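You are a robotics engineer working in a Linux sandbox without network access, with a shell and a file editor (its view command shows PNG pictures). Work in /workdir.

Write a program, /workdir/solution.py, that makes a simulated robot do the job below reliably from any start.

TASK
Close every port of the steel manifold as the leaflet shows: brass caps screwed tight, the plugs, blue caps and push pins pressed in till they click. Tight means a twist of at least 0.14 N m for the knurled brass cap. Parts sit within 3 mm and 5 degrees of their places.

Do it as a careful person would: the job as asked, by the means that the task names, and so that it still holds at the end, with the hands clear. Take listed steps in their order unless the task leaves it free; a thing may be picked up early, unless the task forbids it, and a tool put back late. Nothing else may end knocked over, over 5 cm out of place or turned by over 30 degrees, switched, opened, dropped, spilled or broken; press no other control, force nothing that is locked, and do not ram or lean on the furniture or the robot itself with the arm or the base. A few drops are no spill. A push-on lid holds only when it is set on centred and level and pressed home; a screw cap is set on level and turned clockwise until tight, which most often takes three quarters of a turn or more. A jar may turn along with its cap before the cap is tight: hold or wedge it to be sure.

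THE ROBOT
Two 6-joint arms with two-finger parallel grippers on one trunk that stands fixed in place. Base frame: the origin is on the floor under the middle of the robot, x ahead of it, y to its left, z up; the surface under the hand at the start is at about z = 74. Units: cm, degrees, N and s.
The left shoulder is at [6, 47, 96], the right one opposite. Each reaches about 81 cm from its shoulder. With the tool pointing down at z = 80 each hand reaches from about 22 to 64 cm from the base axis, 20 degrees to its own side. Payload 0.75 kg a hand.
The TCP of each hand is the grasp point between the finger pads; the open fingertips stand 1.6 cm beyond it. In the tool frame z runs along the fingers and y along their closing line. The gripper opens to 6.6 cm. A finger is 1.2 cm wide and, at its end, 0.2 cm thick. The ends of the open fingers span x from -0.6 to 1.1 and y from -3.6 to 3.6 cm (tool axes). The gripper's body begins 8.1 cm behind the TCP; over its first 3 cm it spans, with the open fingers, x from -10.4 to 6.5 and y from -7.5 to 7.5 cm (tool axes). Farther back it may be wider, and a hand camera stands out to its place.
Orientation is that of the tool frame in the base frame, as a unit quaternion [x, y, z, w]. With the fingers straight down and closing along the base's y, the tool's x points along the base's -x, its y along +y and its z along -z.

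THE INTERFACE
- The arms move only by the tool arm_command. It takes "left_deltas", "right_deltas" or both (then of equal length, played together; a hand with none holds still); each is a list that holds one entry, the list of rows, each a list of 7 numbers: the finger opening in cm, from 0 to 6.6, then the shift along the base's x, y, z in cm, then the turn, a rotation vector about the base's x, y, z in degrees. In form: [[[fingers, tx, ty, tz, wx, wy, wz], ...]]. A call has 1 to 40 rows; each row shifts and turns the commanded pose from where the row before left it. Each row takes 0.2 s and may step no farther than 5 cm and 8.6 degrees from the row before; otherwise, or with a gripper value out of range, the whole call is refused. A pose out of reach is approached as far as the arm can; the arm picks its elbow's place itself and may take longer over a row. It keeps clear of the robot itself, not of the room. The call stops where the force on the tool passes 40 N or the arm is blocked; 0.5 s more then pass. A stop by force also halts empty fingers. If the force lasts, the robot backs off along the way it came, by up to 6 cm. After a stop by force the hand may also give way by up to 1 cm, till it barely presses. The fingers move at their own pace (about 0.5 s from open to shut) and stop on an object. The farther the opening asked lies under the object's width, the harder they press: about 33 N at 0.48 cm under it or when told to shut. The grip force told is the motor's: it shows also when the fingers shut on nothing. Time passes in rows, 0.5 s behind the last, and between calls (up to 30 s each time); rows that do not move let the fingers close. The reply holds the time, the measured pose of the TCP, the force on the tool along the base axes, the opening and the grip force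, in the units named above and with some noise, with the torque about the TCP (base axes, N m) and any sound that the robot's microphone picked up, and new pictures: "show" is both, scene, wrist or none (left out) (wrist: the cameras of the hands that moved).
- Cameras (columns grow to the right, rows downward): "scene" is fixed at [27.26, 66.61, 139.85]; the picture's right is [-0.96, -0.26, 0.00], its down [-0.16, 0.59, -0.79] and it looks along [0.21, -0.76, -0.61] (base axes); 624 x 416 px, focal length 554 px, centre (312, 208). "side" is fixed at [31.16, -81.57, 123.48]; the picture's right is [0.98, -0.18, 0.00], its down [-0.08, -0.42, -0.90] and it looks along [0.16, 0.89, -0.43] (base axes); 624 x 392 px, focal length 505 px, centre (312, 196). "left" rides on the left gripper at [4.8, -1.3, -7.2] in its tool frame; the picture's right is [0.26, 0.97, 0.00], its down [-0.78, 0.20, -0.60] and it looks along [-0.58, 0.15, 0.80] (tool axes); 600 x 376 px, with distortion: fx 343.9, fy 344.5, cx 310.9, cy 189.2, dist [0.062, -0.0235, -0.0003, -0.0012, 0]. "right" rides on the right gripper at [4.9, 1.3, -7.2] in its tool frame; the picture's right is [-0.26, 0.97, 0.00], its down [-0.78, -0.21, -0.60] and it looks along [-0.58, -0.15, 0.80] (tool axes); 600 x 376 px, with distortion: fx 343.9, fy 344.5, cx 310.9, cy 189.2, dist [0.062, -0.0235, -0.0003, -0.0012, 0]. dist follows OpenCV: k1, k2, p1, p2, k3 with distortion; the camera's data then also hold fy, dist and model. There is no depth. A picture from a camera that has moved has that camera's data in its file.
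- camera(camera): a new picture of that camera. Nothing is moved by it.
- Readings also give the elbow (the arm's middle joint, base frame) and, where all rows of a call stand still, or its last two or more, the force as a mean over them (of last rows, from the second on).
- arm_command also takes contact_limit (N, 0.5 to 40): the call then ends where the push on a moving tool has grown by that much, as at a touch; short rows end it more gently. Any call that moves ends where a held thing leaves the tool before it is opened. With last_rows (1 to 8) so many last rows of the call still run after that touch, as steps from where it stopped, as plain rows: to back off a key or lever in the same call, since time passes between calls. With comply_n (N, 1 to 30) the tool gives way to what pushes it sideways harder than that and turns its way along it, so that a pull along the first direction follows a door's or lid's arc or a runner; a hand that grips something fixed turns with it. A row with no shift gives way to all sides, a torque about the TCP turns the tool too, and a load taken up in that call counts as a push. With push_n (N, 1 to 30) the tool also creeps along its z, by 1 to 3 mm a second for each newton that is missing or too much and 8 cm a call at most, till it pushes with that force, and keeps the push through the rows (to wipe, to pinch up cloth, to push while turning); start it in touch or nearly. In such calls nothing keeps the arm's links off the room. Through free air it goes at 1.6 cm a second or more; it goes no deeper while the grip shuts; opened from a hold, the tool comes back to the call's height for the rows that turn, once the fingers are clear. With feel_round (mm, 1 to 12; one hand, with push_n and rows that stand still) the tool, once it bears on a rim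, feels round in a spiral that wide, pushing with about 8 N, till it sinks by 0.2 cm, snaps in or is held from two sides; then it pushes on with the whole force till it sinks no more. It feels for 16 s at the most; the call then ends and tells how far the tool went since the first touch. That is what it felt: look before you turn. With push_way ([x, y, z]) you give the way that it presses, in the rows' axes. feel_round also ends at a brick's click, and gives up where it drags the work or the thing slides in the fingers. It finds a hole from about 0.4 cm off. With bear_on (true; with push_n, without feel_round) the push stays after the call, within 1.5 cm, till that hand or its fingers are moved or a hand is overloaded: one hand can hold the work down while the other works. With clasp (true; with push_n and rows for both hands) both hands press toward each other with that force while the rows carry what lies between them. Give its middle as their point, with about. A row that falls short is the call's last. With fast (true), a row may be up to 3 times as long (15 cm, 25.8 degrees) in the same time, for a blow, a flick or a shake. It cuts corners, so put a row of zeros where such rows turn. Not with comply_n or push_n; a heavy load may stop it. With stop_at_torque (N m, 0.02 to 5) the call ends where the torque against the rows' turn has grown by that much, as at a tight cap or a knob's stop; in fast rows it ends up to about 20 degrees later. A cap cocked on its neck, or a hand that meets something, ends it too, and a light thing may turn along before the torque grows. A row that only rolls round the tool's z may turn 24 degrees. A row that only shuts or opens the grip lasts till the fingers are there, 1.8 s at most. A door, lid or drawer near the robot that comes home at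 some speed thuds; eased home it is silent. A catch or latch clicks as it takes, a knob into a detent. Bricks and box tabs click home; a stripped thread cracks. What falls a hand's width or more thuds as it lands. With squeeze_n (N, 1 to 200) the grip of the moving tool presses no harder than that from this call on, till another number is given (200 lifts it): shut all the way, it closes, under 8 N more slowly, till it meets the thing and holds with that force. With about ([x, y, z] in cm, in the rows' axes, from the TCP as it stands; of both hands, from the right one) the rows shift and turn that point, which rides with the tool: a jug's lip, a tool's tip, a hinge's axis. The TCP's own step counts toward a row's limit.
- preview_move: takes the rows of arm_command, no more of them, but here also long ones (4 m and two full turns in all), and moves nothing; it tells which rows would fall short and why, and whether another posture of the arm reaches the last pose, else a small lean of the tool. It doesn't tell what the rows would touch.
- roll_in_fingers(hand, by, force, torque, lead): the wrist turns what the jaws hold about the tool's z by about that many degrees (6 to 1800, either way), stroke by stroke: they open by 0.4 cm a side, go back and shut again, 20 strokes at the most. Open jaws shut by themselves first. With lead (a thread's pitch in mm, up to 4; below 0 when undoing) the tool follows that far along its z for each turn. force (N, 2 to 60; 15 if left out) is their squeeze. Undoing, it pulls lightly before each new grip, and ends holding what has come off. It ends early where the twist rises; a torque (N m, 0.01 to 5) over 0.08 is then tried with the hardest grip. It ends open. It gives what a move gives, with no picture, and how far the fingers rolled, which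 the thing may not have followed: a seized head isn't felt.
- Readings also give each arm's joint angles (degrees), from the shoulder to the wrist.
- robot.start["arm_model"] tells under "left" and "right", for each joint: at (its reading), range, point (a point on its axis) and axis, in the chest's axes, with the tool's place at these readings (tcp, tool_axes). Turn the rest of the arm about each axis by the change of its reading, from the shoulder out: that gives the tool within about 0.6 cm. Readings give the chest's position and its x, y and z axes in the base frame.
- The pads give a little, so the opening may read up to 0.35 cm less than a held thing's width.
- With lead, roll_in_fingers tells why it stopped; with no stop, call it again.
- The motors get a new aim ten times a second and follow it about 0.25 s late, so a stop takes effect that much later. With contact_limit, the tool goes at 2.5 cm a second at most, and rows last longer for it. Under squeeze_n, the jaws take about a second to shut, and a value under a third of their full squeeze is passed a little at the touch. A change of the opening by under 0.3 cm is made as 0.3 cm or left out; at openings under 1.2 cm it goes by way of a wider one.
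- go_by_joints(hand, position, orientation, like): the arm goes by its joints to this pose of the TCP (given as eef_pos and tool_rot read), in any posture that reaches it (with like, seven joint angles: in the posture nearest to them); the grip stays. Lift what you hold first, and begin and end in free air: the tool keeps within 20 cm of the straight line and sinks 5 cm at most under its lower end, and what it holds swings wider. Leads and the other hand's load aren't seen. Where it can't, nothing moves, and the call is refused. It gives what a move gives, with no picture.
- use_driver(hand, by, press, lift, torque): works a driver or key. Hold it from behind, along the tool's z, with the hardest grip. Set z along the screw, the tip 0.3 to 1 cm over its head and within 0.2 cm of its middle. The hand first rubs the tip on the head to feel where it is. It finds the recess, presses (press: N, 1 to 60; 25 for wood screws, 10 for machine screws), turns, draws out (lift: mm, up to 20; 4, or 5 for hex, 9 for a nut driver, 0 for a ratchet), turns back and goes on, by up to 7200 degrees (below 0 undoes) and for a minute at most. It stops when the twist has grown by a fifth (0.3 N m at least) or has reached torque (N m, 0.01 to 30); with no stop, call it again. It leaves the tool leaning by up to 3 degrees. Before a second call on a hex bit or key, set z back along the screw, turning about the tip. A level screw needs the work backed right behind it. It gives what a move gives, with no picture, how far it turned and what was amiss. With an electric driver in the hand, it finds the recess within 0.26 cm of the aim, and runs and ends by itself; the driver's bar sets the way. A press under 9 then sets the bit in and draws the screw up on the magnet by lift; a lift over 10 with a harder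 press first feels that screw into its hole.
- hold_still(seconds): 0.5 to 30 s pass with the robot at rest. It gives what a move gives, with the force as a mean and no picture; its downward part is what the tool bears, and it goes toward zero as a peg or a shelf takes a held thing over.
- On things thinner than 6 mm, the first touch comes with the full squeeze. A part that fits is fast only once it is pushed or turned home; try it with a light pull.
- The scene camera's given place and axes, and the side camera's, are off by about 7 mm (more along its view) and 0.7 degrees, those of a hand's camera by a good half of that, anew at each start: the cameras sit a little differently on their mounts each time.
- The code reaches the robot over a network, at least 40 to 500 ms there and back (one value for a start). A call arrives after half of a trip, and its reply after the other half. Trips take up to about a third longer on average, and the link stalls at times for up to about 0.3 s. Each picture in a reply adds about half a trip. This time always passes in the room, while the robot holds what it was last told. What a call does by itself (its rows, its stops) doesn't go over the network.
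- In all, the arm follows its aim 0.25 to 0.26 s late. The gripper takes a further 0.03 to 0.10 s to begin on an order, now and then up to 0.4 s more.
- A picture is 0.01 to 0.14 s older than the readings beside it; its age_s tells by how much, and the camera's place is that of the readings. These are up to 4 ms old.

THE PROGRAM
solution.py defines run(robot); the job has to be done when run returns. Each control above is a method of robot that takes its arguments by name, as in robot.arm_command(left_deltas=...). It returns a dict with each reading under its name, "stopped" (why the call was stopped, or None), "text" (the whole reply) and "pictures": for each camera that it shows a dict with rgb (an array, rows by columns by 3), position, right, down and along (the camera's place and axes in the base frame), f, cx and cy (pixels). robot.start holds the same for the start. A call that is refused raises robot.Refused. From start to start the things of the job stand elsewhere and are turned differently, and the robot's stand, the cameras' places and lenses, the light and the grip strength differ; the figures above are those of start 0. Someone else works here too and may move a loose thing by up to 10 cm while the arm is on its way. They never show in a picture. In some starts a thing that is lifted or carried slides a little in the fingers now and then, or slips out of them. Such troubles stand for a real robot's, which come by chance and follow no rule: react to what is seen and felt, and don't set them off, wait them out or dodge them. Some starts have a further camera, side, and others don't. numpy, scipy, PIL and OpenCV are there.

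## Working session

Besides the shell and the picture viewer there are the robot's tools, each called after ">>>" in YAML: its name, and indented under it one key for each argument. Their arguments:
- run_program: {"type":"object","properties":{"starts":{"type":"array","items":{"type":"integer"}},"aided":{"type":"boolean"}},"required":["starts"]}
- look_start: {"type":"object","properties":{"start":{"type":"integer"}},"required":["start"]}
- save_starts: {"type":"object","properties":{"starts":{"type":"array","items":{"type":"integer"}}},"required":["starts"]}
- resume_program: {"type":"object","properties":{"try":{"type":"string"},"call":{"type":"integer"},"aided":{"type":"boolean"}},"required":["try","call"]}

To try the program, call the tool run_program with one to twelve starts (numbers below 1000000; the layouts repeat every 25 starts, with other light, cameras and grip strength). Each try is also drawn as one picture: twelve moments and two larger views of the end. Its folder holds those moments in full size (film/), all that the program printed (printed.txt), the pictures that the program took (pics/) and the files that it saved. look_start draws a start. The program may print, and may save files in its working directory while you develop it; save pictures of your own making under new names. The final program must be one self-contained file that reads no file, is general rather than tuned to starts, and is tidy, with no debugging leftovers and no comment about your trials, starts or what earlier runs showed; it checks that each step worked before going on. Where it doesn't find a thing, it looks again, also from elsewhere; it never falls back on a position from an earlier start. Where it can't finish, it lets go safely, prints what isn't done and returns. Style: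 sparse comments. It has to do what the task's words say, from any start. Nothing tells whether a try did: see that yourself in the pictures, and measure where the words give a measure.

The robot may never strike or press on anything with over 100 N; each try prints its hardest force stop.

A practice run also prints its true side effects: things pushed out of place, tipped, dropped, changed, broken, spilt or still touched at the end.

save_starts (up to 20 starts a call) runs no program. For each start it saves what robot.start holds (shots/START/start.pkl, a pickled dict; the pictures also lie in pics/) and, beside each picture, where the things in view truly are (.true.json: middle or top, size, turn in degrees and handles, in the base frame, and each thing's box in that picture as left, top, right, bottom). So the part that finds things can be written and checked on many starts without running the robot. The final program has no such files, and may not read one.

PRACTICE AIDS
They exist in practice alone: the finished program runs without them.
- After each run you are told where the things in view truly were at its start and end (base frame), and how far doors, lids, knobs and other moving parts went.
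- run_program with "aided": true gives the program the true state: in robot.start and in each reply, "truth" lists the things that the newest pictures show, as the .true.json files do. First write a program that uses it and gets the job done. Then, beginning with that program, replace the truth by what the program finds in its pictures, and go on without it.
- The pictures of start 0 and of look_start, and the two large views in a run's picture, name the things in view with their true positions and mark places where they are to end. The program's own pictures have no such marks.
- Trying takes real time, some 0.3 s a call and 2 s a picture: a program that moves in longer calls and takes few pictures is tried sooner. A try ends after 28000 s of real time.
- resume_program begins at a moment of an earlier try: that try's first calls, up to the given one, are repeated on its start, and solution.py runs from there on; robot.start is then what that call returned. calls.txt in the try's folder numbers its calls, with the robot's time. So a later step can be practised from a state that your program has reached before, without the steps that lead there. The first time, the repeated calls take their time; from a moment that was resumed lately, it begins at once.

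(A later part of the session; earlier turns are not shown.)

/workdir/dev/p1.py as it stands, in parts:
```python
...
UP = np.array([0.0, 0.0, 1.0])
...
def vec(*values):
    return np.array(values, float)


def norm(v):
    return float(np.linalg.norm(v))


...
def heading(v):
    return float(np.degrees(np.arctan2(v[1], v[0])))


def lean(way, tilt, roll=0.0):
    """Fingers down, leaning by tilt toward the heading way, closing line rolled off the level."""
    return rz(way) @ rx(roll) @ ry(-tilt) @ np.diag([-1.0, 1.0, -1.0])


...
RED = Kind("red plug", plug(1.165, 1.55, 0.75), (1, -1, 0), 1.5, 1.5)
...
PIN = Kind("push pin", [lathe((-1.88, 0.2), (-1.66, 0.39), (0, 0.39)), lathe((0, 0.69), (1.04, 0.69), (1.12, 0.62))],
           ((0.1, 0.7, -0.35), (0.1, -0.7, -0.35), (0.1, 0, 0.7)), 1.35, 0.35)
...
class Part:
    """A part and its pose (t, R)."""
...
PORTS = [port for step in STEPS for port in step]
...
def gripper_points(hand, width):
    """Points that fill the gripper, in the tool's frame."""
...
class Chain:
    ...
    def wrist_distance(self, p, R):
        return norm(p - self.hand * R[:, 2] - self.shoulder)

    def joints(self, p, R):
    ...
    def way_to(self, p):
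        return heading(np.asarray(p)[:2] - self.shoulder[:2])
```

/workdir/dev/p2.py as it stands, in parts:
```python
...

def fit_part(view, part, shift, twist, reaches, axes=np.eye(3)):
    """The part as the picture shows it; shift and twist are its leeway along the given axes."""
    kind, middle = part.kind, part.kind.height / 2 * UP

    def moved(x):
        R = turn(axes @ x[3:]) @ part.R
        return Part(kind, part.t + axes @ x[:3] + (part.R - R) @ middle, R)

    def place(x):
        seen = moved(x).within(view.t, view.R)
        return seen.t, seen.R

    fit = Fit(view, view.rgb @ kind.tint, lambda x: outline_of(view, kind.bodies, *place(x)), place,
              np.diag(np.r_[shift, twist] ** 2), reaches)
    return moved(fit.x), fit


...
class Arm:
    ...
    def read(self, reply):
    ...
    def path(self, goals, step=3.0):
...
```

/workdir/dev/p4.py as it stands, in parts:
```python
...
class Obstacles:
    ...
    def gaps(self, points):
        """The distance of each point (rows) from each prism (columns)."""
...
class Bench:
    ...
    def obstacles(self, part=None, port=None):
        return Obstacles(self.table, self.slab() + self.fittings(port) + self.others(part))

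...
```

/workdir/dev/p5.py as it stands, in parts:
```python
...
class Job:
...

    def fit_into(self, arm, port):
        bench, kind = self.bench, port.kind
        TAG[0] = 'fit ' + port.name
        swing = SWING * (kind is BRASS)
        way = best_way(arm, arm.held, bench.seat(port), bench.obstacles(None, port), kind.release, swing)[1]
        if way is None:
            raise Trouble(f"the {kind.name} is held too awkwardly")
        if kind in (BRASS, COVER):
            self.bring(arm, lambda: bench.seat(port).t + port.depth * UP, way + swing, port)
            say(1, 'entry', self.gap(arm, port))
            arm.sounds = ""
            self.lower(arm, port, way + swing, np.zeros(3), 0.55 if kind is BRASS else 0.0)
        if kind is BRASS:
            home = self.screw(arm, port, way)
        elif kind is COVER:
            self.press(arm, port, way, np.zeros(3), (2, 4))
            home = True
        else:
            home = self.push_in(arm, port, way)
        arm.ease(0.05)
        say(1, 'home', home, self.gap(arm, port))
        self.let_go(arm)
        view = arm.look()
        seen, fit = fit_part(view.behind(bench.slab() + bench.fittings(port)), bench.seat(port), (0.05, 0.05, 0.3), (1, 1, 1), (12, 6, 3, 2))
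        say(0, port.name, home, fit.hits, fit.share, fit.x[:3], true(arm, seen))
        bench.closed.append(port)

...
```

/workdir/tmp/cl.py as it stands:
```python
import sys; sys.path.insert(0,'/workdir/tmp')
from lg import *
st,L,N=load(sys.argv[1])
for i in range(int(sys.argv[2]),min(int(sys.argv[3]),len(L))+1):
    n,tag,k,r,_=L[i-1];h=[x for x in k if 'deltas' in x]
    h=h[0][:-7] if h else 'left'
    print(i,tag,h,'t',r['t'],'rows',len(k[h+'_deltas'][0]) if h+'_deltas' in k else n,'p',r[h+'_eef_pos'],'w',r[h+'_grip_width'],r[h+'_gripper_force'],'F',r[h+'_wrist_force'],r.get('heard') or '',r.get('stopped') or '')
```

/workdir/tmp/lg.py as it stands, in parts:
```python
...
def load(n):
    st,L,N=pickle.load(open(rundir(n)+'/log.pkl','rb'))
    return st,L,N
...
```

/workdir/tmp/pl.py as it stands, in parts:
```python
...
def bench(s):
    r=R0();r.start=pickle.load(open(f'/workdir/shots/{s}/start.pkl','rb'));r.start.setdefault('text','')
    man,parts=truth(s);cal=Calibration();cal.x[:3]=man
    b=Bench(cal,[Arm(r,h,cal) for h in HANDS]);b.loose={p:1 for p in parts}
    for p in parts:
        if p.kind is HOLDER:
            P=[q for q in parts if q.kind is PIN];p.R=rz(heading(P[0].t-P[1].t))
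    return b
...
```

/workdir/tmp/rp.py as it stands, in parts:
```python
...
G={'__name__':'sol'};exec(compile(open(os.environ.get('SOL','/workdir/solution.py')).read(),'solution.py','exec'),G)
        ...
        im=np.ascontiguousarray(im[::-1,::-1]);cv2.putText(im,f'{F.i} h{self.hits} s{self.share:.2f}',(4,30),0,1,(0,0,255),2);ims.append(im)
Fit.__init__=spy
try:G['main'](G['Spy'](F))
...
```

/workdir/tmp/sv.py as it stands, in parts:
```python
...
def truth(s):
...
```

View /workdir/tmp/a.png

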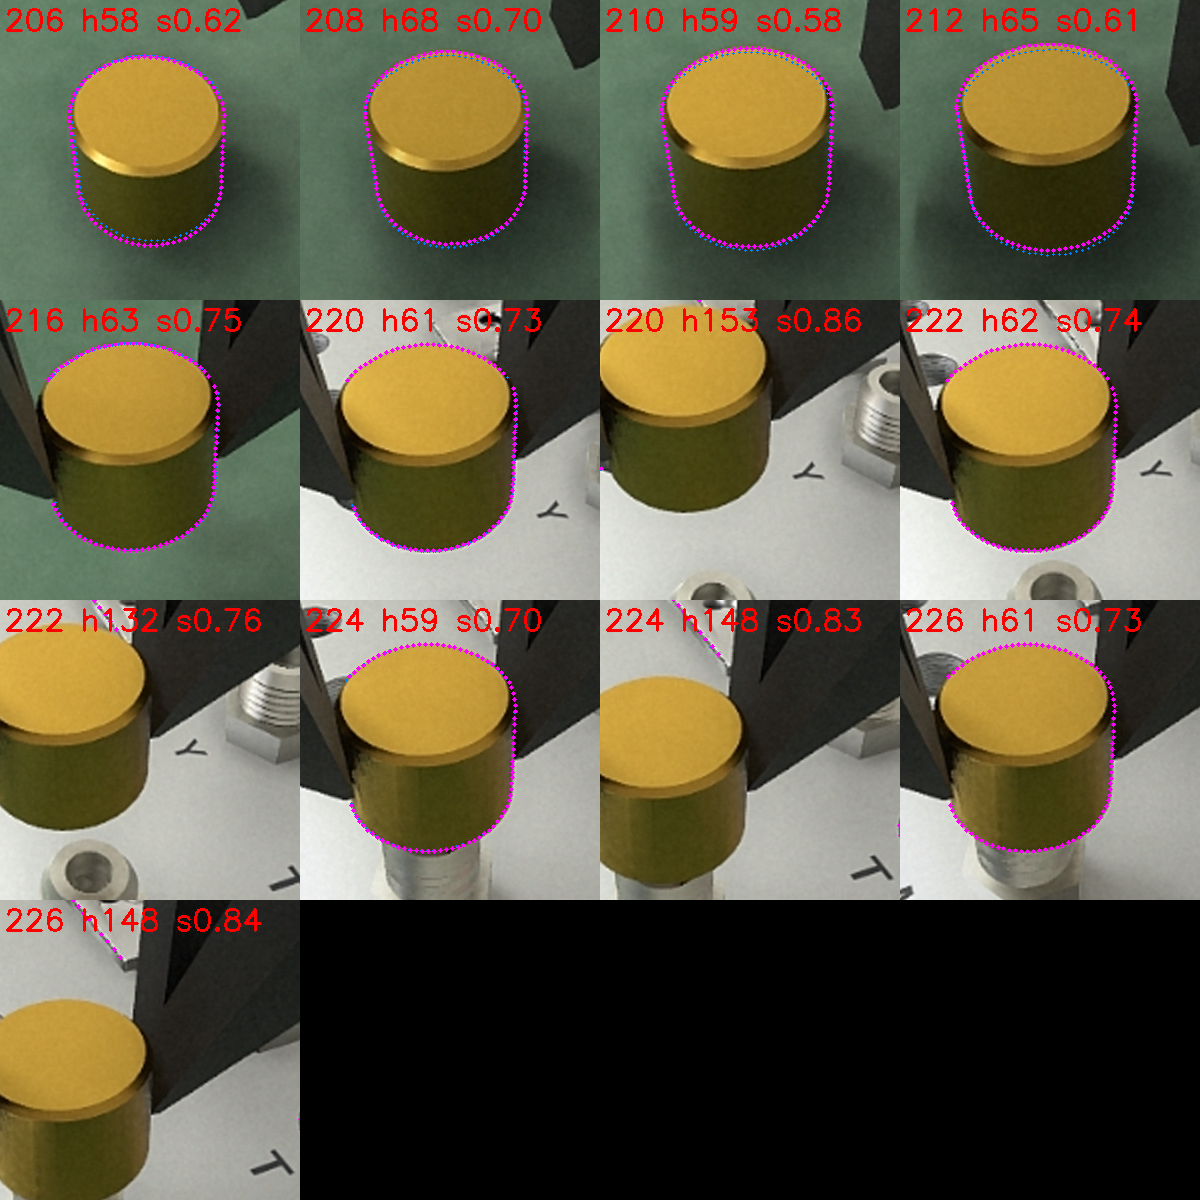

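```bash
cd /workdir; cat > tmp/sz.py <<'EOF'
import sys; sys.path.insert(0,'/workdir/tmp')
import os
run=sys.argv[1]; sys.argv=sys.argv[:2]
src=open('/workdir/tmp/rp.py').read()
head,tail=src.split("Fit.__init__=spy")
exec(head)
fp=G['fit_part'];Part=G['Part'];OUT={}
from copy import copy
def myfit(view,part,shift,twist,reaches,axes=np.eye(3)):
    seen,fit=fp(view,part,shift,twist,reaches,axes)
    who=sys._getframe(1).f_code.co_name
    if who in('pick','fit_into') and fit.share>.55:
        zs=[];
        for k in (0.98,1,1.02):
            kind=copy(part.kind);kind.bodies=[b*k for b in kind.bodies]
            s,f=fp(view,Part(kind,seen.t,seen.R),(.3,.3,.3),(.01,.01,.01),(4,3,2,2))
            zs.append(s.t[2]-part.t[2])
        d=np.linalg.norm(seen.t-view.t)
        k=np.interp(0,zs[::-1],(1.02,1,.98)) if zs[2]<0<zs[0] else 1+zs[1]/(zs[0]-zs[2])*.04
        OUT.setdefault((part.kind.name,who),[]).append((k,zs[1],d,fit.share))
    return seen,fit
G['fit_part']=myfit
G['say']=lambda *a:None
try:G['main'](G['Spy'](F))
except End:pass
except Exception as e:print(repr(e))
for k,v in sorted(OUT.items()):
    v=np.array(v);print(run,k,len(v),'scale',np.median(v[:,0]).round(3),np.std(v[:,0]).round(3),'dz',np.median(v[:,1]).round(2),'share',v[:,3].mean().round(2))
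EOF
for r in 18_1 18_2 18_4 18_5; do python3 tmp/sz.py $r; done | sort -k2,4
```

```text
18_4 ('blue cap', 'fit_into') 2 scale 1.003 0.005 dz 0.02 share 0.73
18_5 ('blue cap', 'fit_into') 2 scale 1.004 0.002 dz 0.03 share 0.77
18_4 ('blue cap', 'pick') 12 scale 0.991 0.003 dz -0.07 share 0.82
18_5 ('blue cap', 'pick') 8 scale 1.001 0.004 dz 0.01 share 0.78
18_1 ('brass cap', 'fit_into') 2 scale 1.011 0.001 dz 0.12 share 0.82
18_2 ('brass cap', 'fit_into') 1 scale 1.013 0.0 dz 0.12 share 0.76
18_4 ('brass cap', 'fit_into') 2 scale 1.011 0.001 dz 0.12 share 0.73
18_5 ('brass cap', 'fit_into') 2 scale 1.013 0.001 dz 0.15 share 0.82
18_1 ('brass cap', 'pick') 12 scale 1.013 0.001 dz 0.13 share 0.72
18_2 ('brass cap', 'pick') 11 scale 1.014 0.003 dz 0.13 share 0.68
18_4 ('brass cap', 'pick') 12 scale 1.013 0.004 dz 0.12 share 0.64
18_5 ('brass cap', 'pick') 12 scale 1.012 0.003 dz 0.12 share 0.7
18_1 ('cover', 'fit_into') 1 scale 1.0 0.0 dz -0.0 share 0.81
18_4 ('cover', 'fit_into') 1 scale 1.002 0.0 dz 0.01 share 0.84
18_5 ('cover', 'fit_into') 1 scale 1.006 0.0 dz 0.04 share 0.91
18_1 ('cover', 'pick') 4 scale 0.988 0.004 dz -0.08 share 0.83
18_4 ('cover', 'pick') 4 scale 0.999 0.002 dz -0.01 share 0.71
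18_5 ('cover', 'pick') 4 scale 1.001 0.001 dz 0.0 share 0.85
18_1 ('push pin', 'fit_into') 1 scale 1.038 0.0 dz 0.2 share 0.85
18_4 ('push pin', 'fit_into') 2 scale 1.026 0.003 dz 0.13 share 0.83
18_5 ('push pin', 'fit_into') 2 scale 1.034 0.001 dz 0.22 share 0.81
18_1 ('push pin', 'pick') 4 scale 1.02 0.004 dz 0.11 share 0.69
18_4 ('push pin', 'pick') 15 scale 1.023 0.004 dz 0.13 share 0.78
18_5 ('push pin', 'pick') 8 scale 1.023 0.002 dz 0.11 share 0.75
18_5 ('red plug', 'fit_into') 2 scale 0.992 0.001 dz -0.06 share 0.76
18_4 ('red plug', 'pick') 4 scale 1.001 0.002 dz 0.01 share 0.81
18_5 ('red plug', 'pick') 12 scale 0.996 0.004 dz -0.03 share 0.81
18_5 ('yellow plug', 'fit_into') 3 scale 1.006 0.003 dz 0.04 share 0.84
18_5 ('yellow plug', 'pick') 12 scale 1.005 0.001 dz 0.04 share 0.82
Trouble('no more tries')
Trouble('no more tries')
Trouble('no more tries')
```

```bash
cd /workdir; ls runs/018_start5 | head -20; for r in 18_5 18_4; do W=170 tmp/sd $r 0 340 'stroke (9|1[0-9]) '; done; python3 tmp/cl.py 18_5 152 168
```

```text
calls.txt
film
film.png
log.pkl
pics
printed.txt
said.txt
solution.py
[143] stroke 9 0.05 [-0.07 -0.07 0.03] [-14.76 10.21 0.24] None
[150] stroke 10 0.16 [-0.04 0.06 -0.] [-9.81 6.37 3.04] None
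[157] stroke 11 0.25 [-0.01 -0.25 0.04] [4.75 -5.98 4.85] None
[164] stroke 12 0.31 [-0.03 -0.13 -0.09] [-7.21 4.28 1.63] None
[293] stroke 9 0.04 [-0.01 -0.02 0.11] [-15.04 -13.32 2.55] None
[300] stroke 10 0.05 [-0.17 -0.01 -0.28] [-6.92 -6.85 0.] None
[307] stroke 11 0.22 [-0.01 0.01 -0.07] [-9.28 -9.48 1.21] None
[314] stroke 12 0.27 [-0.12 0. -0.] [-10.03 -10.04 1.12] None
[143] stroke 9 0.12 [-0.02 -0.13 -0.04] [-12.33 6.75 -3.4] None
[150] stroke 10 0.09 [-0.04 -0.02 -0.01] [-14.67 9.69 0.44] None
[157] stroke 11 0.23 [-0.04 -0.05 0.19] [-2.77 1.36 4.71] None
[164] stroke 12 0.3 [-0.02 -0.14 -0.02] [-15.37 8.8 1.11] None
[293] stroke 9 0.04 [0.14 -0.04 0.33] [-12.68 -12.63 1.01] None
[300] stroke 10 0.03 [0.18 -0.05 0.04] [-13.75 -13.08 1.55] None
[307] stroke 11 0.18 [0.01 -0.04 -0.13] [-14.26 -13.68 -0.31] None
[314] stroke 12 0.25 [0.02 -0.05 -0.03] [-14.64 -14.33 0.41] None
152 fit M1 left t 291.5 rows 18 p [53.03, 10.47, 82.41] w 3.67 0.0 F [-12.4, 11.9, 0.6]  
153 fit M1 left t 292.8 rows 4 p [52.71, 10.21, 81.77] w 3.67 0.1 F [14.8, -13.2, -2.6]  
154 fit M1 left t 294.0 rows 3 p [52.82, 10.36, 81.41] w 3.67 0.0 F [-9.3, 8.1, 1.0]  
155 fit M1 left t 295.3 rows 3 p [52.88, 10.33, 81.41] w 2.4 29.8 F [-3.1, 1.9, 2.9]  
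156 fit M1 left t 296.7 rows 4 p [52.88, 10.33, 81.41] w 2.4 30.8 F [-4.6, 1.5, 3.6]  
157 fit M1 left t 302.1 rows 20 p [52.55, 9.73, 81.27] w 2.42 30.3 F [4.6, -5.9, 5.7]  
158 fit M1 left t 303.4 rows 3 p [52.69, 9.96, 81.19] w 3.72 0.0 F [-13.4, 9.8, 0.4]  
159 fit M1 left t 307.6 rows 18 p [53.07, 10.66, 82.23] w 3.72 0.1 F [-13.0, 11.9, 1.1]  
160 fit M1 left t 308.9 rows 4 p [52.82, 10.44, 81.76] w 3.72 0.1 F [14.4, -12.6, -2.5]  
161 fit M1 left t 310.1 rows 3 p [52.83, 10.32, 81.36] w 3.72 0.1 F [-13.3, 11.9, 0.3]  
162 fit M1 left t 311.4 rows 3 p [52.85, 10.31, 81.34] w 2.38 29.6 F [0.9, -0.5, 4.3]  
163 fit M1 left t 312.8 rows 4 p [52.85, 10.32, 81.34] w 2.38 29.9 F [1.4, -0.3, 5.3]  
164 fit M1 left t 320.6 rows 20 p [52.53, 9.84, 81.15] w 2.4 29.6 F [-7.4, 4.9, 2.2]  
165 fit M1 left t 321.7 rows 3 p [52.53, 9.84, 81.15] w 2.4 30.7 F [-7.3, 4.2, 1.7]  
166 fit M1 left t 322.9 rows 3 p [52.52, 9.85, 81.15] w 2.4 30.2 F [-9.5, 6.5, 0.9]  
167 fit M1 left t 324.2 rows 3 p [52.56, 9.84, 81.15] w 3.5 0.1 F [1.1, -1.3, 0.1]  
168 fit M1 left t 326.0 rows 6 p [52.59, 9.88, 83.45] w 3.5 0.1 F [1.2, -1.9, -4.6]  
```

```bash
cd /workdir; cat > tmp/lay.py <<'EOF'
import sys; sys.argv=sys.argv[:1]
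exec(open('/workdir/tmp/pl.py').read().split("if __name__")[0])
for s in range(25):
    man,parts=truth(s)
    print(s,man[:2],' '.join(f"{p.kind.name[:3]}({p.t[0]:.0f},{p.t[1]:.0f}"+(f",{heading(p.R[:,0]):.0f}" if p.kind.oblong else '')+')' for p in sorted(parts,key=lambda p:p.kind.name) if p.kind is not PIN))
EOF
python3 tmp/lay.py; python3 - <<'EOF'
import cv2,numpy as np
a=[cv2.imread(f'/workdir/shots/{s}/pics/'+[f for f in __import__('os').listdir(f'/workdir/shots/{s}/pics') if f.endswith('scene.png')][0]) for s in (10,11)]
cv2.imwrite('/workdir/tmp/a.png',np.hstack(a))
EOF
```

```text
0 [55.7  1. ] blu(42,-13) blu(49,-29) bra(36,11) bra(48,23) cov(59,24,-94) pin(67,26,-80) red(69,-9) red(69,-20) yel(55,-17) yel(60,-24) yel(58,-33)
1 [55.7  1. ] blu(42,-12) blu(48,-28) bra(46,14) bra(44,21) cov(51,23,-104) pin(67,10,-92) red(72,-17) red(64,-27) yel(51,-22) yel(57,-26) yel(56,-31)
2 [55.7  1. ] blu(49,-14) blu(61,-20) bra(38,16) bra(49,28) cov(54,19,-97) pin(64,26,-89) red(68,-19) red(62,-28) yel(56,-15) yel(68,-13) yel(47,-30)
3 [55.7  1. ] blu(43,-6) blu(46,-19) bra(38,12) bra(44,20) cov(52,23,-89) pin(66,27,-108) red(66,-19) red(64,-27) yel(43,-12) yel(58,-22) yel(58,-16)
4 [55.7  1. ] blu(40,-18) blu(38,-23) bra(38,12) bra(50,28) cov(56,20,-101) pin(64,22,-114) red(67,-18) red(66,-27) yel(45,-10) yel(46,-22) yel(52,-18)
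5 [55.7  1. ] blu(45,-9) blu(50,-30) bra(44,21) bra(49,27) cov(56,25,-88) pin(72,24,-89) red(63,-14) red(63,-29) yel(54,-17) yel(43,-25) yel(55,-31)
6 [55.7  1. ] blu(37,-8) blu(36,-16) bra(38,15) bra(40,26) cov(55,21,-72) pin(64,19,-94) red(66,-16) red(68,-25) yel(50,-17) yel(57,-19) yel(68,-30)
7 [55.7  1. ] blu(45,-16) blu(46,-28) bra(46,20) bra(51,30) cov(59,27,-88) pin(68,23,-93) red(65,-15) red(63,-21) yel(43,-7) yel(55,-23) yel(49,-21)
8 [55.7  1. ] blu(46,-12) blu(38,-20) bra(37,7) bra(61,31) cov(50,26,-122) pin(70,23,-108) red(66,-12) red(65,-30) yel(55,-16) yel(47,-20) yel(57,-27)
9 [55.7  1. ] blu(41,-12) blu(62,-25) bra(39,11) bra(48,18) cov(55,21,-124) pin(65,23,-91) red(62,-20) red(74,-22) yel(46,-11) yel(49,-23) yel(44,-26)
10 [55.7 -9. ] blu(38,-25) blu(47,-31) bra(38,-2) bra(55,21) cov(53,12,-54) pin(66,17,-72) red(69,-27) red(62,-28) yel(69,-17) yel(64,-38) yel(55,-42)
11 [55.7  1. ] blu(36,-13) blu(62,-30) bra(46,11) bra(48,28) cov(51,20,-114) pin(65,26,-106) red(66,-6) red(74,-24) yel(46,-8) yel(60,-22) yel(50,-20)
12 [55.7  1. ] blu(43,-13) blu(49,-28) bra(50,19) bra(44,19) cov(57,19,-105) pin(67,22,-54) red(64,-16) red(61,-24) yel(52,-22) yel(46,-22) yel(66,-28)
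13 [55.7  1. ] blu(43,-14) blu(48,-23) bra(43,19) bra(48,20) cov(58,26,-78) pin(67,25,-109) red(66,-17) red(62,-28) yel(57,-18) yel(60,-23) yel(54,-30)
14 [55.7  1. ] blu(41,-6) blu(41,-22) bra(46,14) bra(55,32) cov(52,25,-103) pin(67,26,-84) red(62,-20) red(64,-30) yel(53,-21) yel(61,-14) yel(55,-28)
15 [55.7  1. ] blu(47,-19) blu(49,-30) bra(42,11) bra(54,29) cov(57,19,-64) pin(67,19,-93) red(68,-17) red(65,-22) yel(56,-18) yel(43,-11) yel(61,-34)
16 [55.7  1. ] blu(52,-14) blu(40,-24) bra(46,8) bra(44,24) cov(54,25,-59) pin(64,25,-70) red(68,-18) red(63,-16) yel(46,-20) yel(59,-24) yel(62,-32)
17 [55.7  1. ] blu(38,-16) blu(49,-23) bra(38,17) bra(48,20) cov(56,27,-100) pin(64,20,-93) red(63,-18) red(64,-24) yel(49,-14) yel(57,-18) yel(61,-33)
18 [55.7  1. ] blu(43,-19) blu(38,-25) bra(38,14) bra(45,17) cov(55,23,-115) pin(68,25,-109) red(69,-10) red(68,-24) yel(53,-18) yel(68,-16) yel(58,-18)
19 [55.7  1. ] blu(40,-18) blu(45,-23) bra(37,13) bra(48,29) cov(55,19,-113) pin(67,19,-91) red(70,-20) red(63,-20) yel(51,-19) yel(56,-25) yel(57,-33)
20 [55.7  1. ] blu(47,-8) blu(52,-18) bra(46,13) bra(46,20) cov(56,22,-120) pin(67,25,-105) red(64,-16) red(64,-23) yel(56,-15) yel(53,-24) yel(49,-30)
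21 [55.7  1. ] blu(52,-16) blu(36,-15) bra(48,18) bra(41,18) cov(55,22,-87) pin(65,27,-95) red(63,-19) red(72,-27) yel(45,-12) yel(46,-19) yel(51,-26)
22 [55.7  1. ] blu(40,-16) blu(49,-24) bra(42,14) bra(56,31) cov(52,20,-105) pin(64,28,-82) red(63,-15) red(72,-22) yel(52,-15) yel(58,-16) yel(53,-30)
23 [55.7  1. ] blu(41,-17) blu(48,-22) bra(46,22) bra(38,27) cov(57,23,-83) pin(64,27,-104) red(64,-16) red(64,-26) yel(50,-15) yel(64,-20) yel(58,-24)
24 [55.7  1. ] blu(41,-12) blu(35,-11) bra(45,13) bra(41,19) cov(52,26,-66) pin(66,23,-99) red(64,-16) red(66,-22) yel(52,-19) yel(47,-17) yel(50,-23)
```

View /workdir/tmp/a.png

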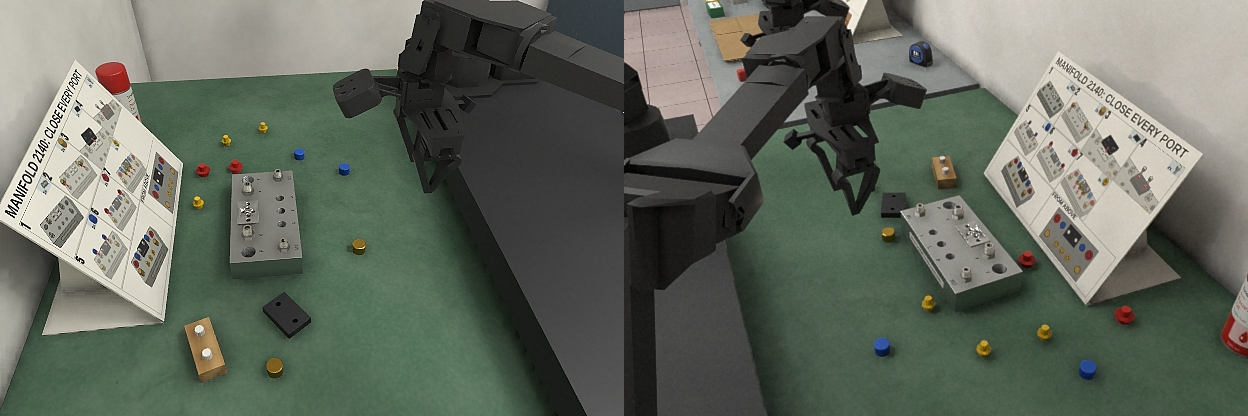

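```bash
cd /workdir; cat > tmp/nook.py <<'EOF'
import sys; A=sys.argv[1:]; sys.argv=sys.argv[:1]
exec(open('/workdir/tmp/pl.py').read().split("if __name__")[0])
for s in map(int,A):
  b=bench(s); b.closed=PORTS[:8]
  part=max((p for p in b.loose if p.kind is RED),key=lambda p:p.t[1])
  arm=b.arms[1];obs=b.obstacles(part);print(s,part.t,arm.chain.way_to(part.t))
  for op in (2.6,):
    pts=gripper_points('right',op)
    for roll in (0,-8,-12,-16,-20,-25,-30,-35,8,12,16,20,25,30,35):
      res=[]
      for tilt in range(10,60,2):
        for way in range(10,100,3):
          for tip in (1.7,2.0):
            R=lean(way,tilt,roll);x=0.5
            p=part.t+tip*UP-R@vec(x,0,1.74)
            q=arm.chain.joints(p,R);d=arm.chain.wrist_distance(p,R)
            if d>60.2 or q[1]>70:continue
            room=obs.room(pts,p,R)
            res.append((min(room.min()*3,70-q[1]),tilt,way,tip,round(room.min(),2),round(q[1],1),round(d,1),q[3].round(),q[4].round()))
      print(op,roll,max(res) if res else None)
EOF
python3 tmp/nook.py 11 0 18 | sed 's/np.float64//g'
```

```text
11 [66.3 -5.8 74. ] 34.34285864255556
2.6 0 ((0.0), 58, 61, 2.0, (0.0), (70.0), 58.0, (69.0), (31.0))
2.6 -8 ((0.0), 58, 64, 2.0, (0.0), (68.8), 57.5, (72.0), (29.0))
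2.6 -12 ((0.0), 58, 67, 2.0, (0.0), (69.0), 57.5, (73.0), (29.0))
2.6 -16 ((0.0), 58, 70, 2.0, (0.0), (69.3), 57.6, (75.0), (30.0))
2.6 -20 ((0.0), 58, 73, 2.0, (0.0), (69.6), 57.6, (77.0), (31.0))
2.6 -25 ((0.0), 58, 76, 2.0, (0.0), (69.7), 57.5, (80.0), (31.0))
2.6 -30 ((0.0), 58, 79, 2.0, (0.0), (70.0), 57.4, (84.0), (32.0))
2.6 -35 ((0.0), 58, 79, 2.0, (0.0), (69.0), 56.8, (92.0), (29.0))
2.6 8 ((0.0), 58, 55, 2.0, (0.0), (69.6), 57.8, (71.0), (30.0))
2.6 12 ((0.14774344107719511), 42, 34, 2.0, (0.05), (69.8), 59.1, (20.0), (33.0))
2.6 16 ((0.12248319364121851), 42, 31, 2.0, (0.04), (69.4), 58.9, (24.0), (31.0))
2.6 20 ((0.10972130958888751), 44, 34, 2.0, (0.04), (69.6), 58.7, (36.0), (31.0))
2.6 25 ((0.314083439240922), 38, 19, 2.0, (0.1), (69.2), 58.8, (23.0), (31.0))
2.6 30 ((0.16958086957957472), 36, 16, 2.0, (0.06), (69.5), 58.8, (29.0), (31.0))
2.6 35 ((0.1506617952388581), 42, 25, 2.0, (0.05), (69.6), 58.3, (53.0), (30.0))
0 [68.7 -9.1 74. ] 31.15152292758099
2.6 0 ((0.28004369015639696), 56, 55, 2.0, (0.09), (69.5), 58.0, (63.0), (29.0))
2.6 -8 ((0.4600235589974382), 56, 58, 2.0, (0.15), (68.2), 57.5, (66.0), (25.0))
2.6 -12 ((0.5504147126560021), 50, 61, 2.0, (0.18), (68.7), 58.2, (46.0), (27.0))
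2.6 -16 ((0.5866872350767738), 54, 64, 2.0, (0.2), (68.2), 57.6, (63.0), (26.0))
2.6 -20 ((0.7032890550099045), 50, 70, 2.0, (0.23), (69.3), 58.2, (53.0), (29.0))
2.6 -25 ((0.5427386587409497), 40, 73, 2.0, (0.18), (69.0), 58.7, (28.0), (29.0))
2.6 -30 ((0.3968755251989764), 36, 82, 2.0, (0.13), (69.6), 58.8, (28.0), (31.0))
2.6 -35 ((0.03949778831984524), 36, 91, 2.0, (0.01), (69.9), 58.7, (40.0), (32.0))
2.6 8 ((0.575983426450794), 44, 25, 2.0, (0.19), (68.1), 58.5, (4.0), (26.0))
2.6 12 ((1.059934422634294), 44, 25, 2.0, (0.35), (68.0), 58.5, (13.0), (26.0))
2.6 16 ((1.5233745127175524), 44, 25, 2.0, (0.51), (68.1), 58.4, (21.0), (26.0))
2.6 20 ((1.6518721532610101), 44, 25, 2.0, (0.6), (68.3), 58.4, (29.0), (26.0))
2.6 25 ((1.915076041060033), 46, 25, 2.0, (0.64), (67.8), 57.9, (43.0), (24.0))
2.6 30 ((1.8711687907982877), 48, 25, 2.0, (0.62), (67.6), 57.5, (59.0), (23.0))
2.6 35 ((1.7705447414016362), 46, 22, 2.0, (0.61), (68.2), 57.6, (62.0), (24.0))
18 [ 68.8 -10.3  74. ] 30.3017974940925
2.6 0 ((1.3667645088656162), 52, 52, 2.0, (0.46), (67.7), 57.8, (53.0), (28.0))
2.6 -8 ((1.4982337470445088), 54, 61, 2.0, (0.56), (68.5), 57.8, (60.0), (30.0))
2.6 -12 ((1.5560579127009362), 54, 64, 2.0, (0.6), (68.4), 57.8, (62.0), (30.0))
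2.6 -16 ((1.5851112949761585), 54, 67, 2.0, (0.53), (68.4), 57.7, (64.0), (30.0))
2.6 -20 ((1.37898015689054), 50, 70, 2.0, (0.46), (68.0), 57.8, (56.0), (29.0))
2.6 -25 ((1.1992085338563088), 42, 76, 2.0, (0.4), (68.2), 58.3, (39.0), (30.0))
2.6 -30 ((0.8871427836735448), 38, 85, 2.0, (0.3), (69.0), 58.6, (39.0), (33.0))
2.6 -35 ((0.7337289163971227), 44, 88, 2.0, (0.24), (69.1), 58.0, (59.0), (32.0))
2.6 8 ((1.1642078679338215), 42, 19, 2.0, (0.39), (67.5), 58.5, (-4.0), (29.0))
2.6 12 ((1.6023200302231781), 42, 19, 2.0, (0.53), (67.0), 58.3, (3.0), (27.0))
2.6 16 ((1.960422906951564), 40, 19, 2.0, (0.75), (68.0), 58.7, (12.0), (30.0))
2.6 20 ((2.0011785290558137), 40, 16, 2.0, (0.67), (67.3), 58.3, (15.0), (28.0))
2.6 25 ((2.0466490098736303), 38, 10, 2.0, (0.68), (67.0), 58.2, (17.0), (27.0))
2.6 30 ((1.6162816292601905), 38, 10, 2.0, (0.54), (66.6), 57.9, (29.0), (25.0))
2.6 35 ((0.9928824548852808), 44, 10, 2.0, (0.33), (64.3), 56.3, (55.0), (14.0))
```

```bash
cd /workdir; cat > tmp/nook2.py <<'EOF'
import sys; A=sys.argv[1:]; sys.argv=sys.argv[:1]
exec(open('/workdir/tmp/pl.py').read().split("if __name__")[0])
b=bench(11); b.closed=PORTS[:8]
print(pickle.load(open('/workdir/shots/11/start.pkl','rb'))['arm_model']['right'])
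part=max((p for p in b.loose if p.kind is RED),key=lambda p:p.t[1])
arm=b.arms[1];obs=b.obstacles(part)
pts=gripper_points('right',2.6)
for way,tilt,roll in ((34,42,0),(34,42,12),(19,38,25),(25,40,18),(10,36,35),(0,30,45),(-10,20,50),(-30,10,50),(-55,0,45)):
    R=lean(way,tilt,roll);p=part.t+2.0*UP-R@vec(.5,0,1.74)
    q=arm.chain.joints(p,R);g=obs.gaps(p+pts@R.T)
    print((way,tilt,roll),q.round(1),round(arm.chain.wrist_distance(p,R),1))
    for j in np.argsort(g.min(0))[:3]:
        i=g[:,j].argmin();print('    ',g[i,j].round(2),'prism',obs.prisms[j].round(1),'pt',pts[i],(p+R@pts[i]))
EOF
python3 tmp/nook2.py | sed 's/np.float64//g'
```

```text
{'at': [53.42, 23.36, 0.0, 64.57, 0.12, 93.39, 53.05], 'range': [[-175.0, 175.0], [-104.0, 70.0], [0.0, 0.0], [2.0, 178.0], [-175.0, 175.0], [-105.0, 126.0], [-175.0, 175.0]], 'point': [[6.0, -47.0, -4.81], [6.0, -47.0, 0.0], [6.0, -47.0, 0.0], [16.35, -33.06, 25.18], [28.26, -17.01, 25.9], [34.21, -8.98, 26.26], [34.05, -9.16, 15.79]], 'axis': [[0.0, 0.0, 1.0], [-0.803, 0.5959, 0.0], [0.0, 0.0, 0.0], [-0.803, 0.5959, 0.0], [0.5956, 0.8025, 0.0361], [-0.8031, 0.5959, 0.0021], [-0.0154, -0.0172, -0.9997]], 'slides': [False, False, False, False, False, False, False], 'tcp': [33.91, -9.33, 6.29], 'tool_axes': [[-0.9999, -0.0057, 0.0147], [-0.006, 0.9998, -0.0172], [-0.0146, -0.0172, -0.9997]]}
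(34, 42, 0) [34.4 69.1 37.7 -0.5 31.2  0.8] 59.0
     0.0 prism [55.7  1.   1.6 12.   6.2  0.  78.5] pt [ 1.54  3.12 -1.96] [61.86 -5.03 78.06]
     0.0 prism [58.7 -5.   0.   0.   0.   1.3 79.2] pt [ 2.9  4.3 -3.7] [59.4  -5.27 78.44]
     0.0 prism [58.7 -5.   0.   0.   0.   1.2 81. ] pt [ 2.9  4.3 -3.7] [59.4  -5.27 78.44]
(34, 42, 12) [ 31.1  69.8  36.9  20.4  32.7 -11.5] 59.1
     0.09 prism [58.7 -5.   0.   0.   0.   1.3 79.2] pt [ 2.9  4.3 -3.7] [59.73 -5.77 79.28]
     0.1 prism [58.7 -5.   0.   0.   0.   1.2 81. ] pt [ 2.9  4.3 -3.7] [59.73 -5.77 79.28]
     0.2 prism [55.7  1.   1.6 12.   6.2  0.  78.5] pt [ 2.9  1.5 -3.7] [61.27 -8.04 78.7 ]
(19, 38, 25) [30.8 69.2 38.8 23.  30.8  5. ] 58.8
     0.18 prism [55.7  1.   1.6 12.   6.2  0.  78.5] pt [ 2.92 -1.5  -4.8 ] [ 61.63 -10.48  78.68]
     0.19 prism [58.7 -5.   0.   0.   0.   1.2 81. ] pt [ 2.92  4.4  -4.8 ] [59.89 -5.43 81.18]
     1.2 prism [58.7 -5.   0.   0.   0.   1.3 79.2] pt [ 2.9   3.37 -3.7 ] [60.74 -5.74 79.97]
(25, 40, 18) [31.5 69.5 37.6 18.  31.8  1.2] 59.0
     0.0 prism [58.7 -5.   0.   0.   0.   1.2 81. ] pt [ 2.92  4.4  -4.8 ] [59.49 -5.54 80.64]
     0.32 prism [55.7  1.   1.6 12.   6.2  0.  78.5] pt [ 2.92 -1.5  -4.8 ] [ 61.86 -10.62  78.82]
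     0.64 prism [58.7 -5.   0.   0.   0.   1.3 79.2] pt [ 2.9  4.3 -3.7] [60.08 -5.08 79.82]
(10, 36, 35) [30.1 67.3 45.1 34.4 24.4  5.8] 58.0
     0.0 prism [55.7  1.   1.6 12.   6.2  0.  78.5] pt [ 2.9 -1.5 -3.7] [61.75 -9.59 77.59]
     0.86 prism [58.7 -5.   0.   0.   0.   1.2 81. ] pt [ 2.92  4.4  -4.8 ] [60.34 -5.44 81.69]
     0.99 prism [   0.    0.    0. 1000. 1000.    0.   74.] pt [ 0.75 -1.54  1.75] [66.31 -6.99 74.99]
(0, 30, 45) [29.1 66.9 48.3 50.6 22.2  1.3] 57.4
     0.0 prism [55.7  1.   1.6 12.   6.2  0.  78.5] pt [ 2.9 -1.5 -3.7] [61.5  -9.34 77.42]
     0.82 prism [   0.    0.    0. 1000. 1000.    0.   74.] pt [ 0.75 -1.54  1.75] [66.09 -6.79 74.82]
     1.61 prism [58.7 -5.   0.   0.   0.   1.2 81. ] pt [ 2.92  3.43 -4.8 ] [60.93 -6.52 81.58]
(-10, 20, 50) [27.9 68.2 46.1 54.4 26.1  5.7] 57.8
     0.0 prism [55.7  1.   1.6 12.   6.2  0.  78.5] pt [ 2.9 -1.5 -3.7] [61.51 -9.27 77.61]
     0.76 prism [   0.    0.    0. 1000. 1000.    0.   74.] pt [ 0.75 -1.54  1.75] [65.91 -6.66 74.76]
     1.9 prism [58.7 -5.   0.   0.   0.   1.2 81. ] pt [ 6.5   2.28 -7.05] [57.22 -7.54 81.74]
(-30, 10, 50) [30.1 66.1 49.3 41.6 19.8 31. ] 57.3
     0.0 prism [55.7  1.   1.6 12.   6.2  0.  78.5] pt [ 1.8  -2.32 -3.2 ] [61.93 -9.1  77.21]
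     0.79 prism [   0.    0.    0. 1000. 1000.    0.   74.] pt [ 0.75 -1.54  1.75] [65.61 -6.5  74.79]
     1.16 prism [58.7 -5.   0.   0.   0.   1.2 81. ] pt [ 6.5   0.95 -7.05] [57.25 -6.61 81.62]
(-55, 0, 45) [33.7 66.3 45.6  2.4 23.  86.9] 57.9
     0.0 prism [55.7  1.   1.6 12.   6.2  0.  78.5] pt [ 3.2 -7.5 -8.1] [ 54.71 -10.62  77.65]
     0.89 prism [52.5 -8.6  0.   0.   0.   1.2 81.1] pt [  4.5  -4.5 -11. ] [54.02 -9.52 81.83]
     0.9 prism [   0.    0.    0. 1000. 1000.    0.   74.] pt [-0.22 -1.54  1.75] [65.83 -7.01 74.9 ]
```

```bash
cd /workdir; cp -r dev dev_018; W=120; for r in 18_1 18_4 18_5 17; do tmp/ins $r 0 9999 'valve|pin|X |Y |P |T |A |L |B '; done | cut -c1-330
```

```text
349 valve face left40
359 valve face left40 [.09 .05 .47] l.2 [-.08 .01 .15] l.0 [-.01 -.08 .03] p2 [.05 -.09 .03] p4 [.08 -.07 .01] home True [.06 -.1 .03]
394 right pin hole left44 [.09 -.04 2.12] l1.57 [.08 -.14 2.01] p2 [-.16 .15 1.39] p5 [-.19 .14 .7] p8 [-.22 .13 .13] snap home True [-.24 .14 .15]
430 left pin hole left44
440 left pin hole left48
449 left pin hole left48
458 left pin hole left48
467 left pin hole left48
476 left pin hole left48
485 left pin hole left48
494 left pin hole left48 

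319 valve face left44 [-.06 -.04 .39] l.2 [-.08 -.05 .37] l.0 [.04 -.07 .2] p2 [.01 -.06 .07] p4 [. -.07 .07] home True [.02 -.1 .09]
356 right pin hole left44
370 right pin hole left44 [-.09 .06 1.8] l1.57 [. .03 1.56] l1.25 [.07 -.11 1.37] l.94 [.1 -.1 1.35] p2 [.07 -.05 1.3] p5 [.05 -.02 1.29] p8 [-.17 .18 .59] p11 [-.05 .09 .05] snap home True [-.07 .07 .03]
408 left pin hole left36
424 left pin hole left36
439 left pin hole left36 [. .04 1.82] l1.57 [.02 .01 1.82] l1.25 [.13 -.04 1.44] l.94 [.11 -.07 1.37] p2 [.04 -. 1.29] p5 [-.13 .15 .63] p8 [-.11 .12 .06] snap home True [-.1 .08 .05]
475 X right8
506 X left28 [.01 . 1.28] l1.12 [-.04 -.01 1.06] l.84 [-.02 -.02 .87] l.56 [-.02 -. .73] l.28 [-.01 .03 .19] l.0 [.08 -.05 .09] p2 [.08 -.04 .07] p5 [.05 -. .09] p8 [.04 .02 .] snap home True [.05 -. -.01]
547 Y right32 [.02 -.02 1.33] l1.12 [.08 -.05 1.18] l.84 [.06 .03 .97] l.56 [-.02 -.04 .45] l.28 [-.03 -.03 .17] l.0 [.02 .03 .15] p2 [.09 .06 .12] p5 [.08 .04 .13] p8 [.05 -.02 .02] snap home True [.05 -.01 .05]
589 P right24
607 P right24
616 P right24
625 P right24
634 P right24
643 P right24
652 P right24
661 P right24 

319 valve face left40 [-.08 -.04 .26] l.2 [-.09 -.03 .09] l.0 [.04 -.05 .08] p2 [. -.06 .08] p4 [.02 -.02 .07] home True [-.01 -.01 .08]
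356 right pin hole left40 [.02 -.11 2.06] l1.57 [.18 -.24 2.01] p2 [-.06 .04 1.96] p5 [-.07 .07 1.94] missed right pin hole [-.07 .07 1.94] [.37 -.18 2.04] l1.57 [.35 -.19 2.04] p2 [-.1 -.07 1.98] p5 [-.06 .01 1.56] missed right pin hole [-.06 .01 1.56] [-.14 .3 1.93] l1.57 [-.18 .22 .95] l1.25 [-.31 .29 1.14] l.94 [-.16 .17 .94
418 left pin hole left40 [-.1 -.04 1.83] l1.57 [.02 . 1.51] l1.25 [.06 -.01 1.44] l.94 [.14 -.13 1.39] p2 [.1 -.09 1.35] p5 [-.02 .02 1.27] p8 [-.1 .07 .55] p11 [-.07 .08 .02] snap home True [-.07 .07 .03]
456 X left36 [-.08 .06 1.25] l1.12 [.02 -.07 1.11] l.84 [.03 -.01 .81] l.56 [.04 .02 .52] l.28 [.02 -.02 .3] l.0 [.03 -.08 .12] p2 [.05 -.08 .1] p5 [. -.04 .09] p8 [.07 -.06 -.01] snap home True [.06 -.06 .01]
497 Y right32 [-.03 .03 1.3] l1.12 [-. .05 1.07] l.84 [-.03 .03 .87] l.56 [-.04 -.02 .58] l.28 [-.01 .02 .23] l.0 [.01 -.05 .11] p2 [.04 -.02 .1] p5 [.04 .06 .11] p8 [.03 .05 -.01] snap home True [.03 .03 -.]
538 P right16
569 P left24 [-.12 -.03 1.03] l.82 [.04 -.03 .96] l.55 [.04 -.03 .8] l.28 [.06 -.03 .53] l.0 [.09 -.11 .36] p2 [.11 -.12 .35] p5 [.11 -.11 .31] p8 [.11 -.12 -.08] snap home True [.12 -.12 -.08]
609 T right32 [-.03 -.01 1.13] l.82 [.02 .02 .95] l.55 [.12 .06 .86] p2 [.09 .06 .79] p5 [.07 .01 .61] p8 [.08 .02 .43] p11 [.07 .02 -.06] snap home True [.07 .01 -.06]
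648 A right36 [.09 .08 1.1] l.82 [.09 .11 .98] l.55 [.06 .07 .78] l.28 [.07 .08 .77] p2 [.07 .07 .66] p5 [.08 .08 .55] p8 [.06 .07 .48] p11 [-.03 .01 -.05] snap home True [-.02 -.02 -.03]
688 L right28 [.02 .01 1.05] l.82 [.04 .05 1.02] l.55 [.04 .07 1.02] p2 [.21 .2 1.06] p5 [.16 .17 .91] p8 [.14 .16 .86] missed L [.14 .16 .86] [.27 .17 1.16] l.82 [.32 .27 1.17] p2 [.28 .23 1.17] p5 [.27 .22 1.16] p8 [.25 .21 1.14] missed L [.25 .21 1.14] [-.16 -.07 1.14] l.82 [-.05 -.07 1.05] l.55 [-.09 -.06 .97] p2 [-.07 -.06 
749 B right20 [.07 -.04 1.02] l.82 [.03 . .99] l.55 [.04 .04 .74] l.28 [.05 .02 .6] p2 [.05 .02 .55] p5 [.05 .03 .55] p8 [.04 .05 .47] p11 [.02 .03 .35] p14 [-.01 .01 -.1] snap home True [-.02 -.03 -.08] 

329 valve face left44 [.17 .04 .39] l.2 [.02 .01 .3] [-14.89 9.08 3.09] l.0 [.02 -.05 -.01] [12.53 -6.49 1.86] p2 [-.04 -.01 -.03] [-13.85 7.61 3.47] p4 [-.04 -.02 -.01] [-12.45 7.33 8.58] home True [-.07 -.01 .05]
366 right pin hole left44
382 right pin hole left44
397 right pin hole left44 [.04 .05 1.87] l1.57 [.05 .02 1.75] [-.64 2.12 3.96] l1.25 [.13 -.07 1.76] [-2.33 1.86 6.19] p2 [.12 -.09 1.75] [-6.06 7.24 6.67] p5 [-.09 .05 1.75] [9.99 -8.81 4.19] p8 [.18 -.13 1.69] [-5.29 5.91 13.3] p11 [-.08 .11 1.68] [9.55 -7.57 1.26] p14 [.12 -.07 1.61] [-6.73 7.17 19.73] p17 [.02 .03 1.51] [7.9
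438 left pin hole left36 [.07 -.04 1.82] l1.57 [.04 -.02 1.49] [3.06 -2.4 2.31] l1.25 [.04 -.02 1.47] [1.17 -.73 2.59] l.94 [.05 -.03 1.26] [1.88 -1.02 4.39] p2 [.08 -.03 1.14] [-8.73 8.47 5.6] p5 [-.15 .11 .77] [5.39 -4.1 3.66] p8 [-.02 .02 .48] [-6.71 6.25 13.14] p11 [-.05 .04 .43] [4.71 -3.47 14.6] p14 [-.04 .04 .33] [-.47 1.
478 X left32 [.12 .03 1.71] l1.12 [-.03 .03 1.12] [-8.45 7.39 2.58] l.84 [-. -.03 .86] [.29 -.49 3.] l.56 [-.02 .01 .51] [-2.24 1.34 3.32] l.28 [. .03 .29] [1.58 -.1 3.11] l.0 [.06 -.05 .1] [2.15 -.42 4.54] p2 [.04 -.06 .09] [-9.19 6.73 7.1] p5 [.05 -.05 .02] [3.32 -2.37 9.41] snap home True [.07 -.06 .02]
517 Y right32 [-.01 -.04 1.38] l1.12 [-. . 1.1] [-.02 1.16 3.23] l.84 [.01 -.04 .76] [-.21 .48 3.59] l.56 [.01 -.02 .45] [.84 1.49 3.39] l.28 [-.03 -.01 .24] [3.27 3.09 2.35] l.0 [-.01 -.03 .13] [-7.12 -5.24 2.76] p2 [. -.03 .11] [-4.24 -3.43 5.45] p5 [.02 -.03 .08] [8.68 7.76 8.21] p8 [.02 -.02 -.04] [.95 2.31 11.38] snap home 
558 P right20
589 P left24 [.15 .04 1.06] l.82 [.04 -.02 .88] [.05 1.49 3.31] l.55 [.07 -.05 .73] [3.99 -1.37 4.87] l.28 [.07 -.05 .69] [-5.22 5.15 6.16] p2 [.05 -.02 .52] [-5.37 4.76 7.45] p5 [.07 -.04 .4] [-7.91 6.55 11.11] p8 [.06 -.02 .38] [6.55 -2.73 11.7] p11 [.02 . -.07] [8.7 -5.14 15.52] snap home True [.02 -.01 -.08]
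629 T right28 [.03 .06 .99] l.82 [.16 .14 .97] [1.83 1.83 3.62] l.55 [.15 .1 .74] [5.19 3.52 4.76] l.28 [.14 .09 .74] [-6.14 -3.74 4.33] p2 [.14 .1 .73] [1.46 .95 5.3] p5 [.06 .03 .52] [1.13 6.65 5.38] p8 [-.01 -.08 .35] [2.67 2.44 12.99] p11 [-.02 -.12 .23] [-1.47 .12 16.9] p14 [.01 -.1 -.09] [5.94 4.91 18.32] snap home True [-
670 A right32 [.07 -.01 1.11] l.82 [.03 .04 .91] [1.65 2. 4.08] l.55 [.1 .15 .85] [-9.24 -1.91 5.31] l.28 [.18 .29 .78] [-3.3 -2.52 6.84] p2 [.01 .11 .85] [1.32 12.03 -.68] p5 [-.02 .1 .54] [-5.78 -5.58 8.01] p8 [-.03 .09 .44] [-1.71 -.5 11.35] p11 [-.03 .08 .33] [4.97 6.16 15.13] p14 [-.06 . -.08] [6.06 7.94 17.68] snap home Tr
710 L right28 [.04 .11 1.12] l.82 [.01 -.01 .98] [-8.64 -7.96 3.41] l.55 [.07 .07 .92] [-2.23 -1.84 7.37] p2 [.07 .06 .81] [6.4 7.28 4.39] p5 [-.08 -.09 .81] [2.23 3.02 1.6] p8 [-. -.08 .49] [-1.86 -1.48 9.98] p11 [-.01 -.07 -.] [-4.61 -3.31 13.53] snap home True [.04 -.01 .]
748 B right20 [-.01 .02 .96] l.82 [-. -. .81] [.1 1.37 3.17] l.55 [.01 .01 .83] [-11.87 -9.69 4.17] l.28 [.04 .04 .57] [-2.98 -2.5 8.14] l.0 [.22 .19 .37] [2.35 3.06 11.41] p2 [.19 .19 .37] [8.81 8.85 7.03] p5 [.19 .17 .37] [5.47 6.19 8.41] p8 [.12 .08 -.08] [-3.76 -2.8 13.23] snap home True [.11 .07 -.06] 
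```

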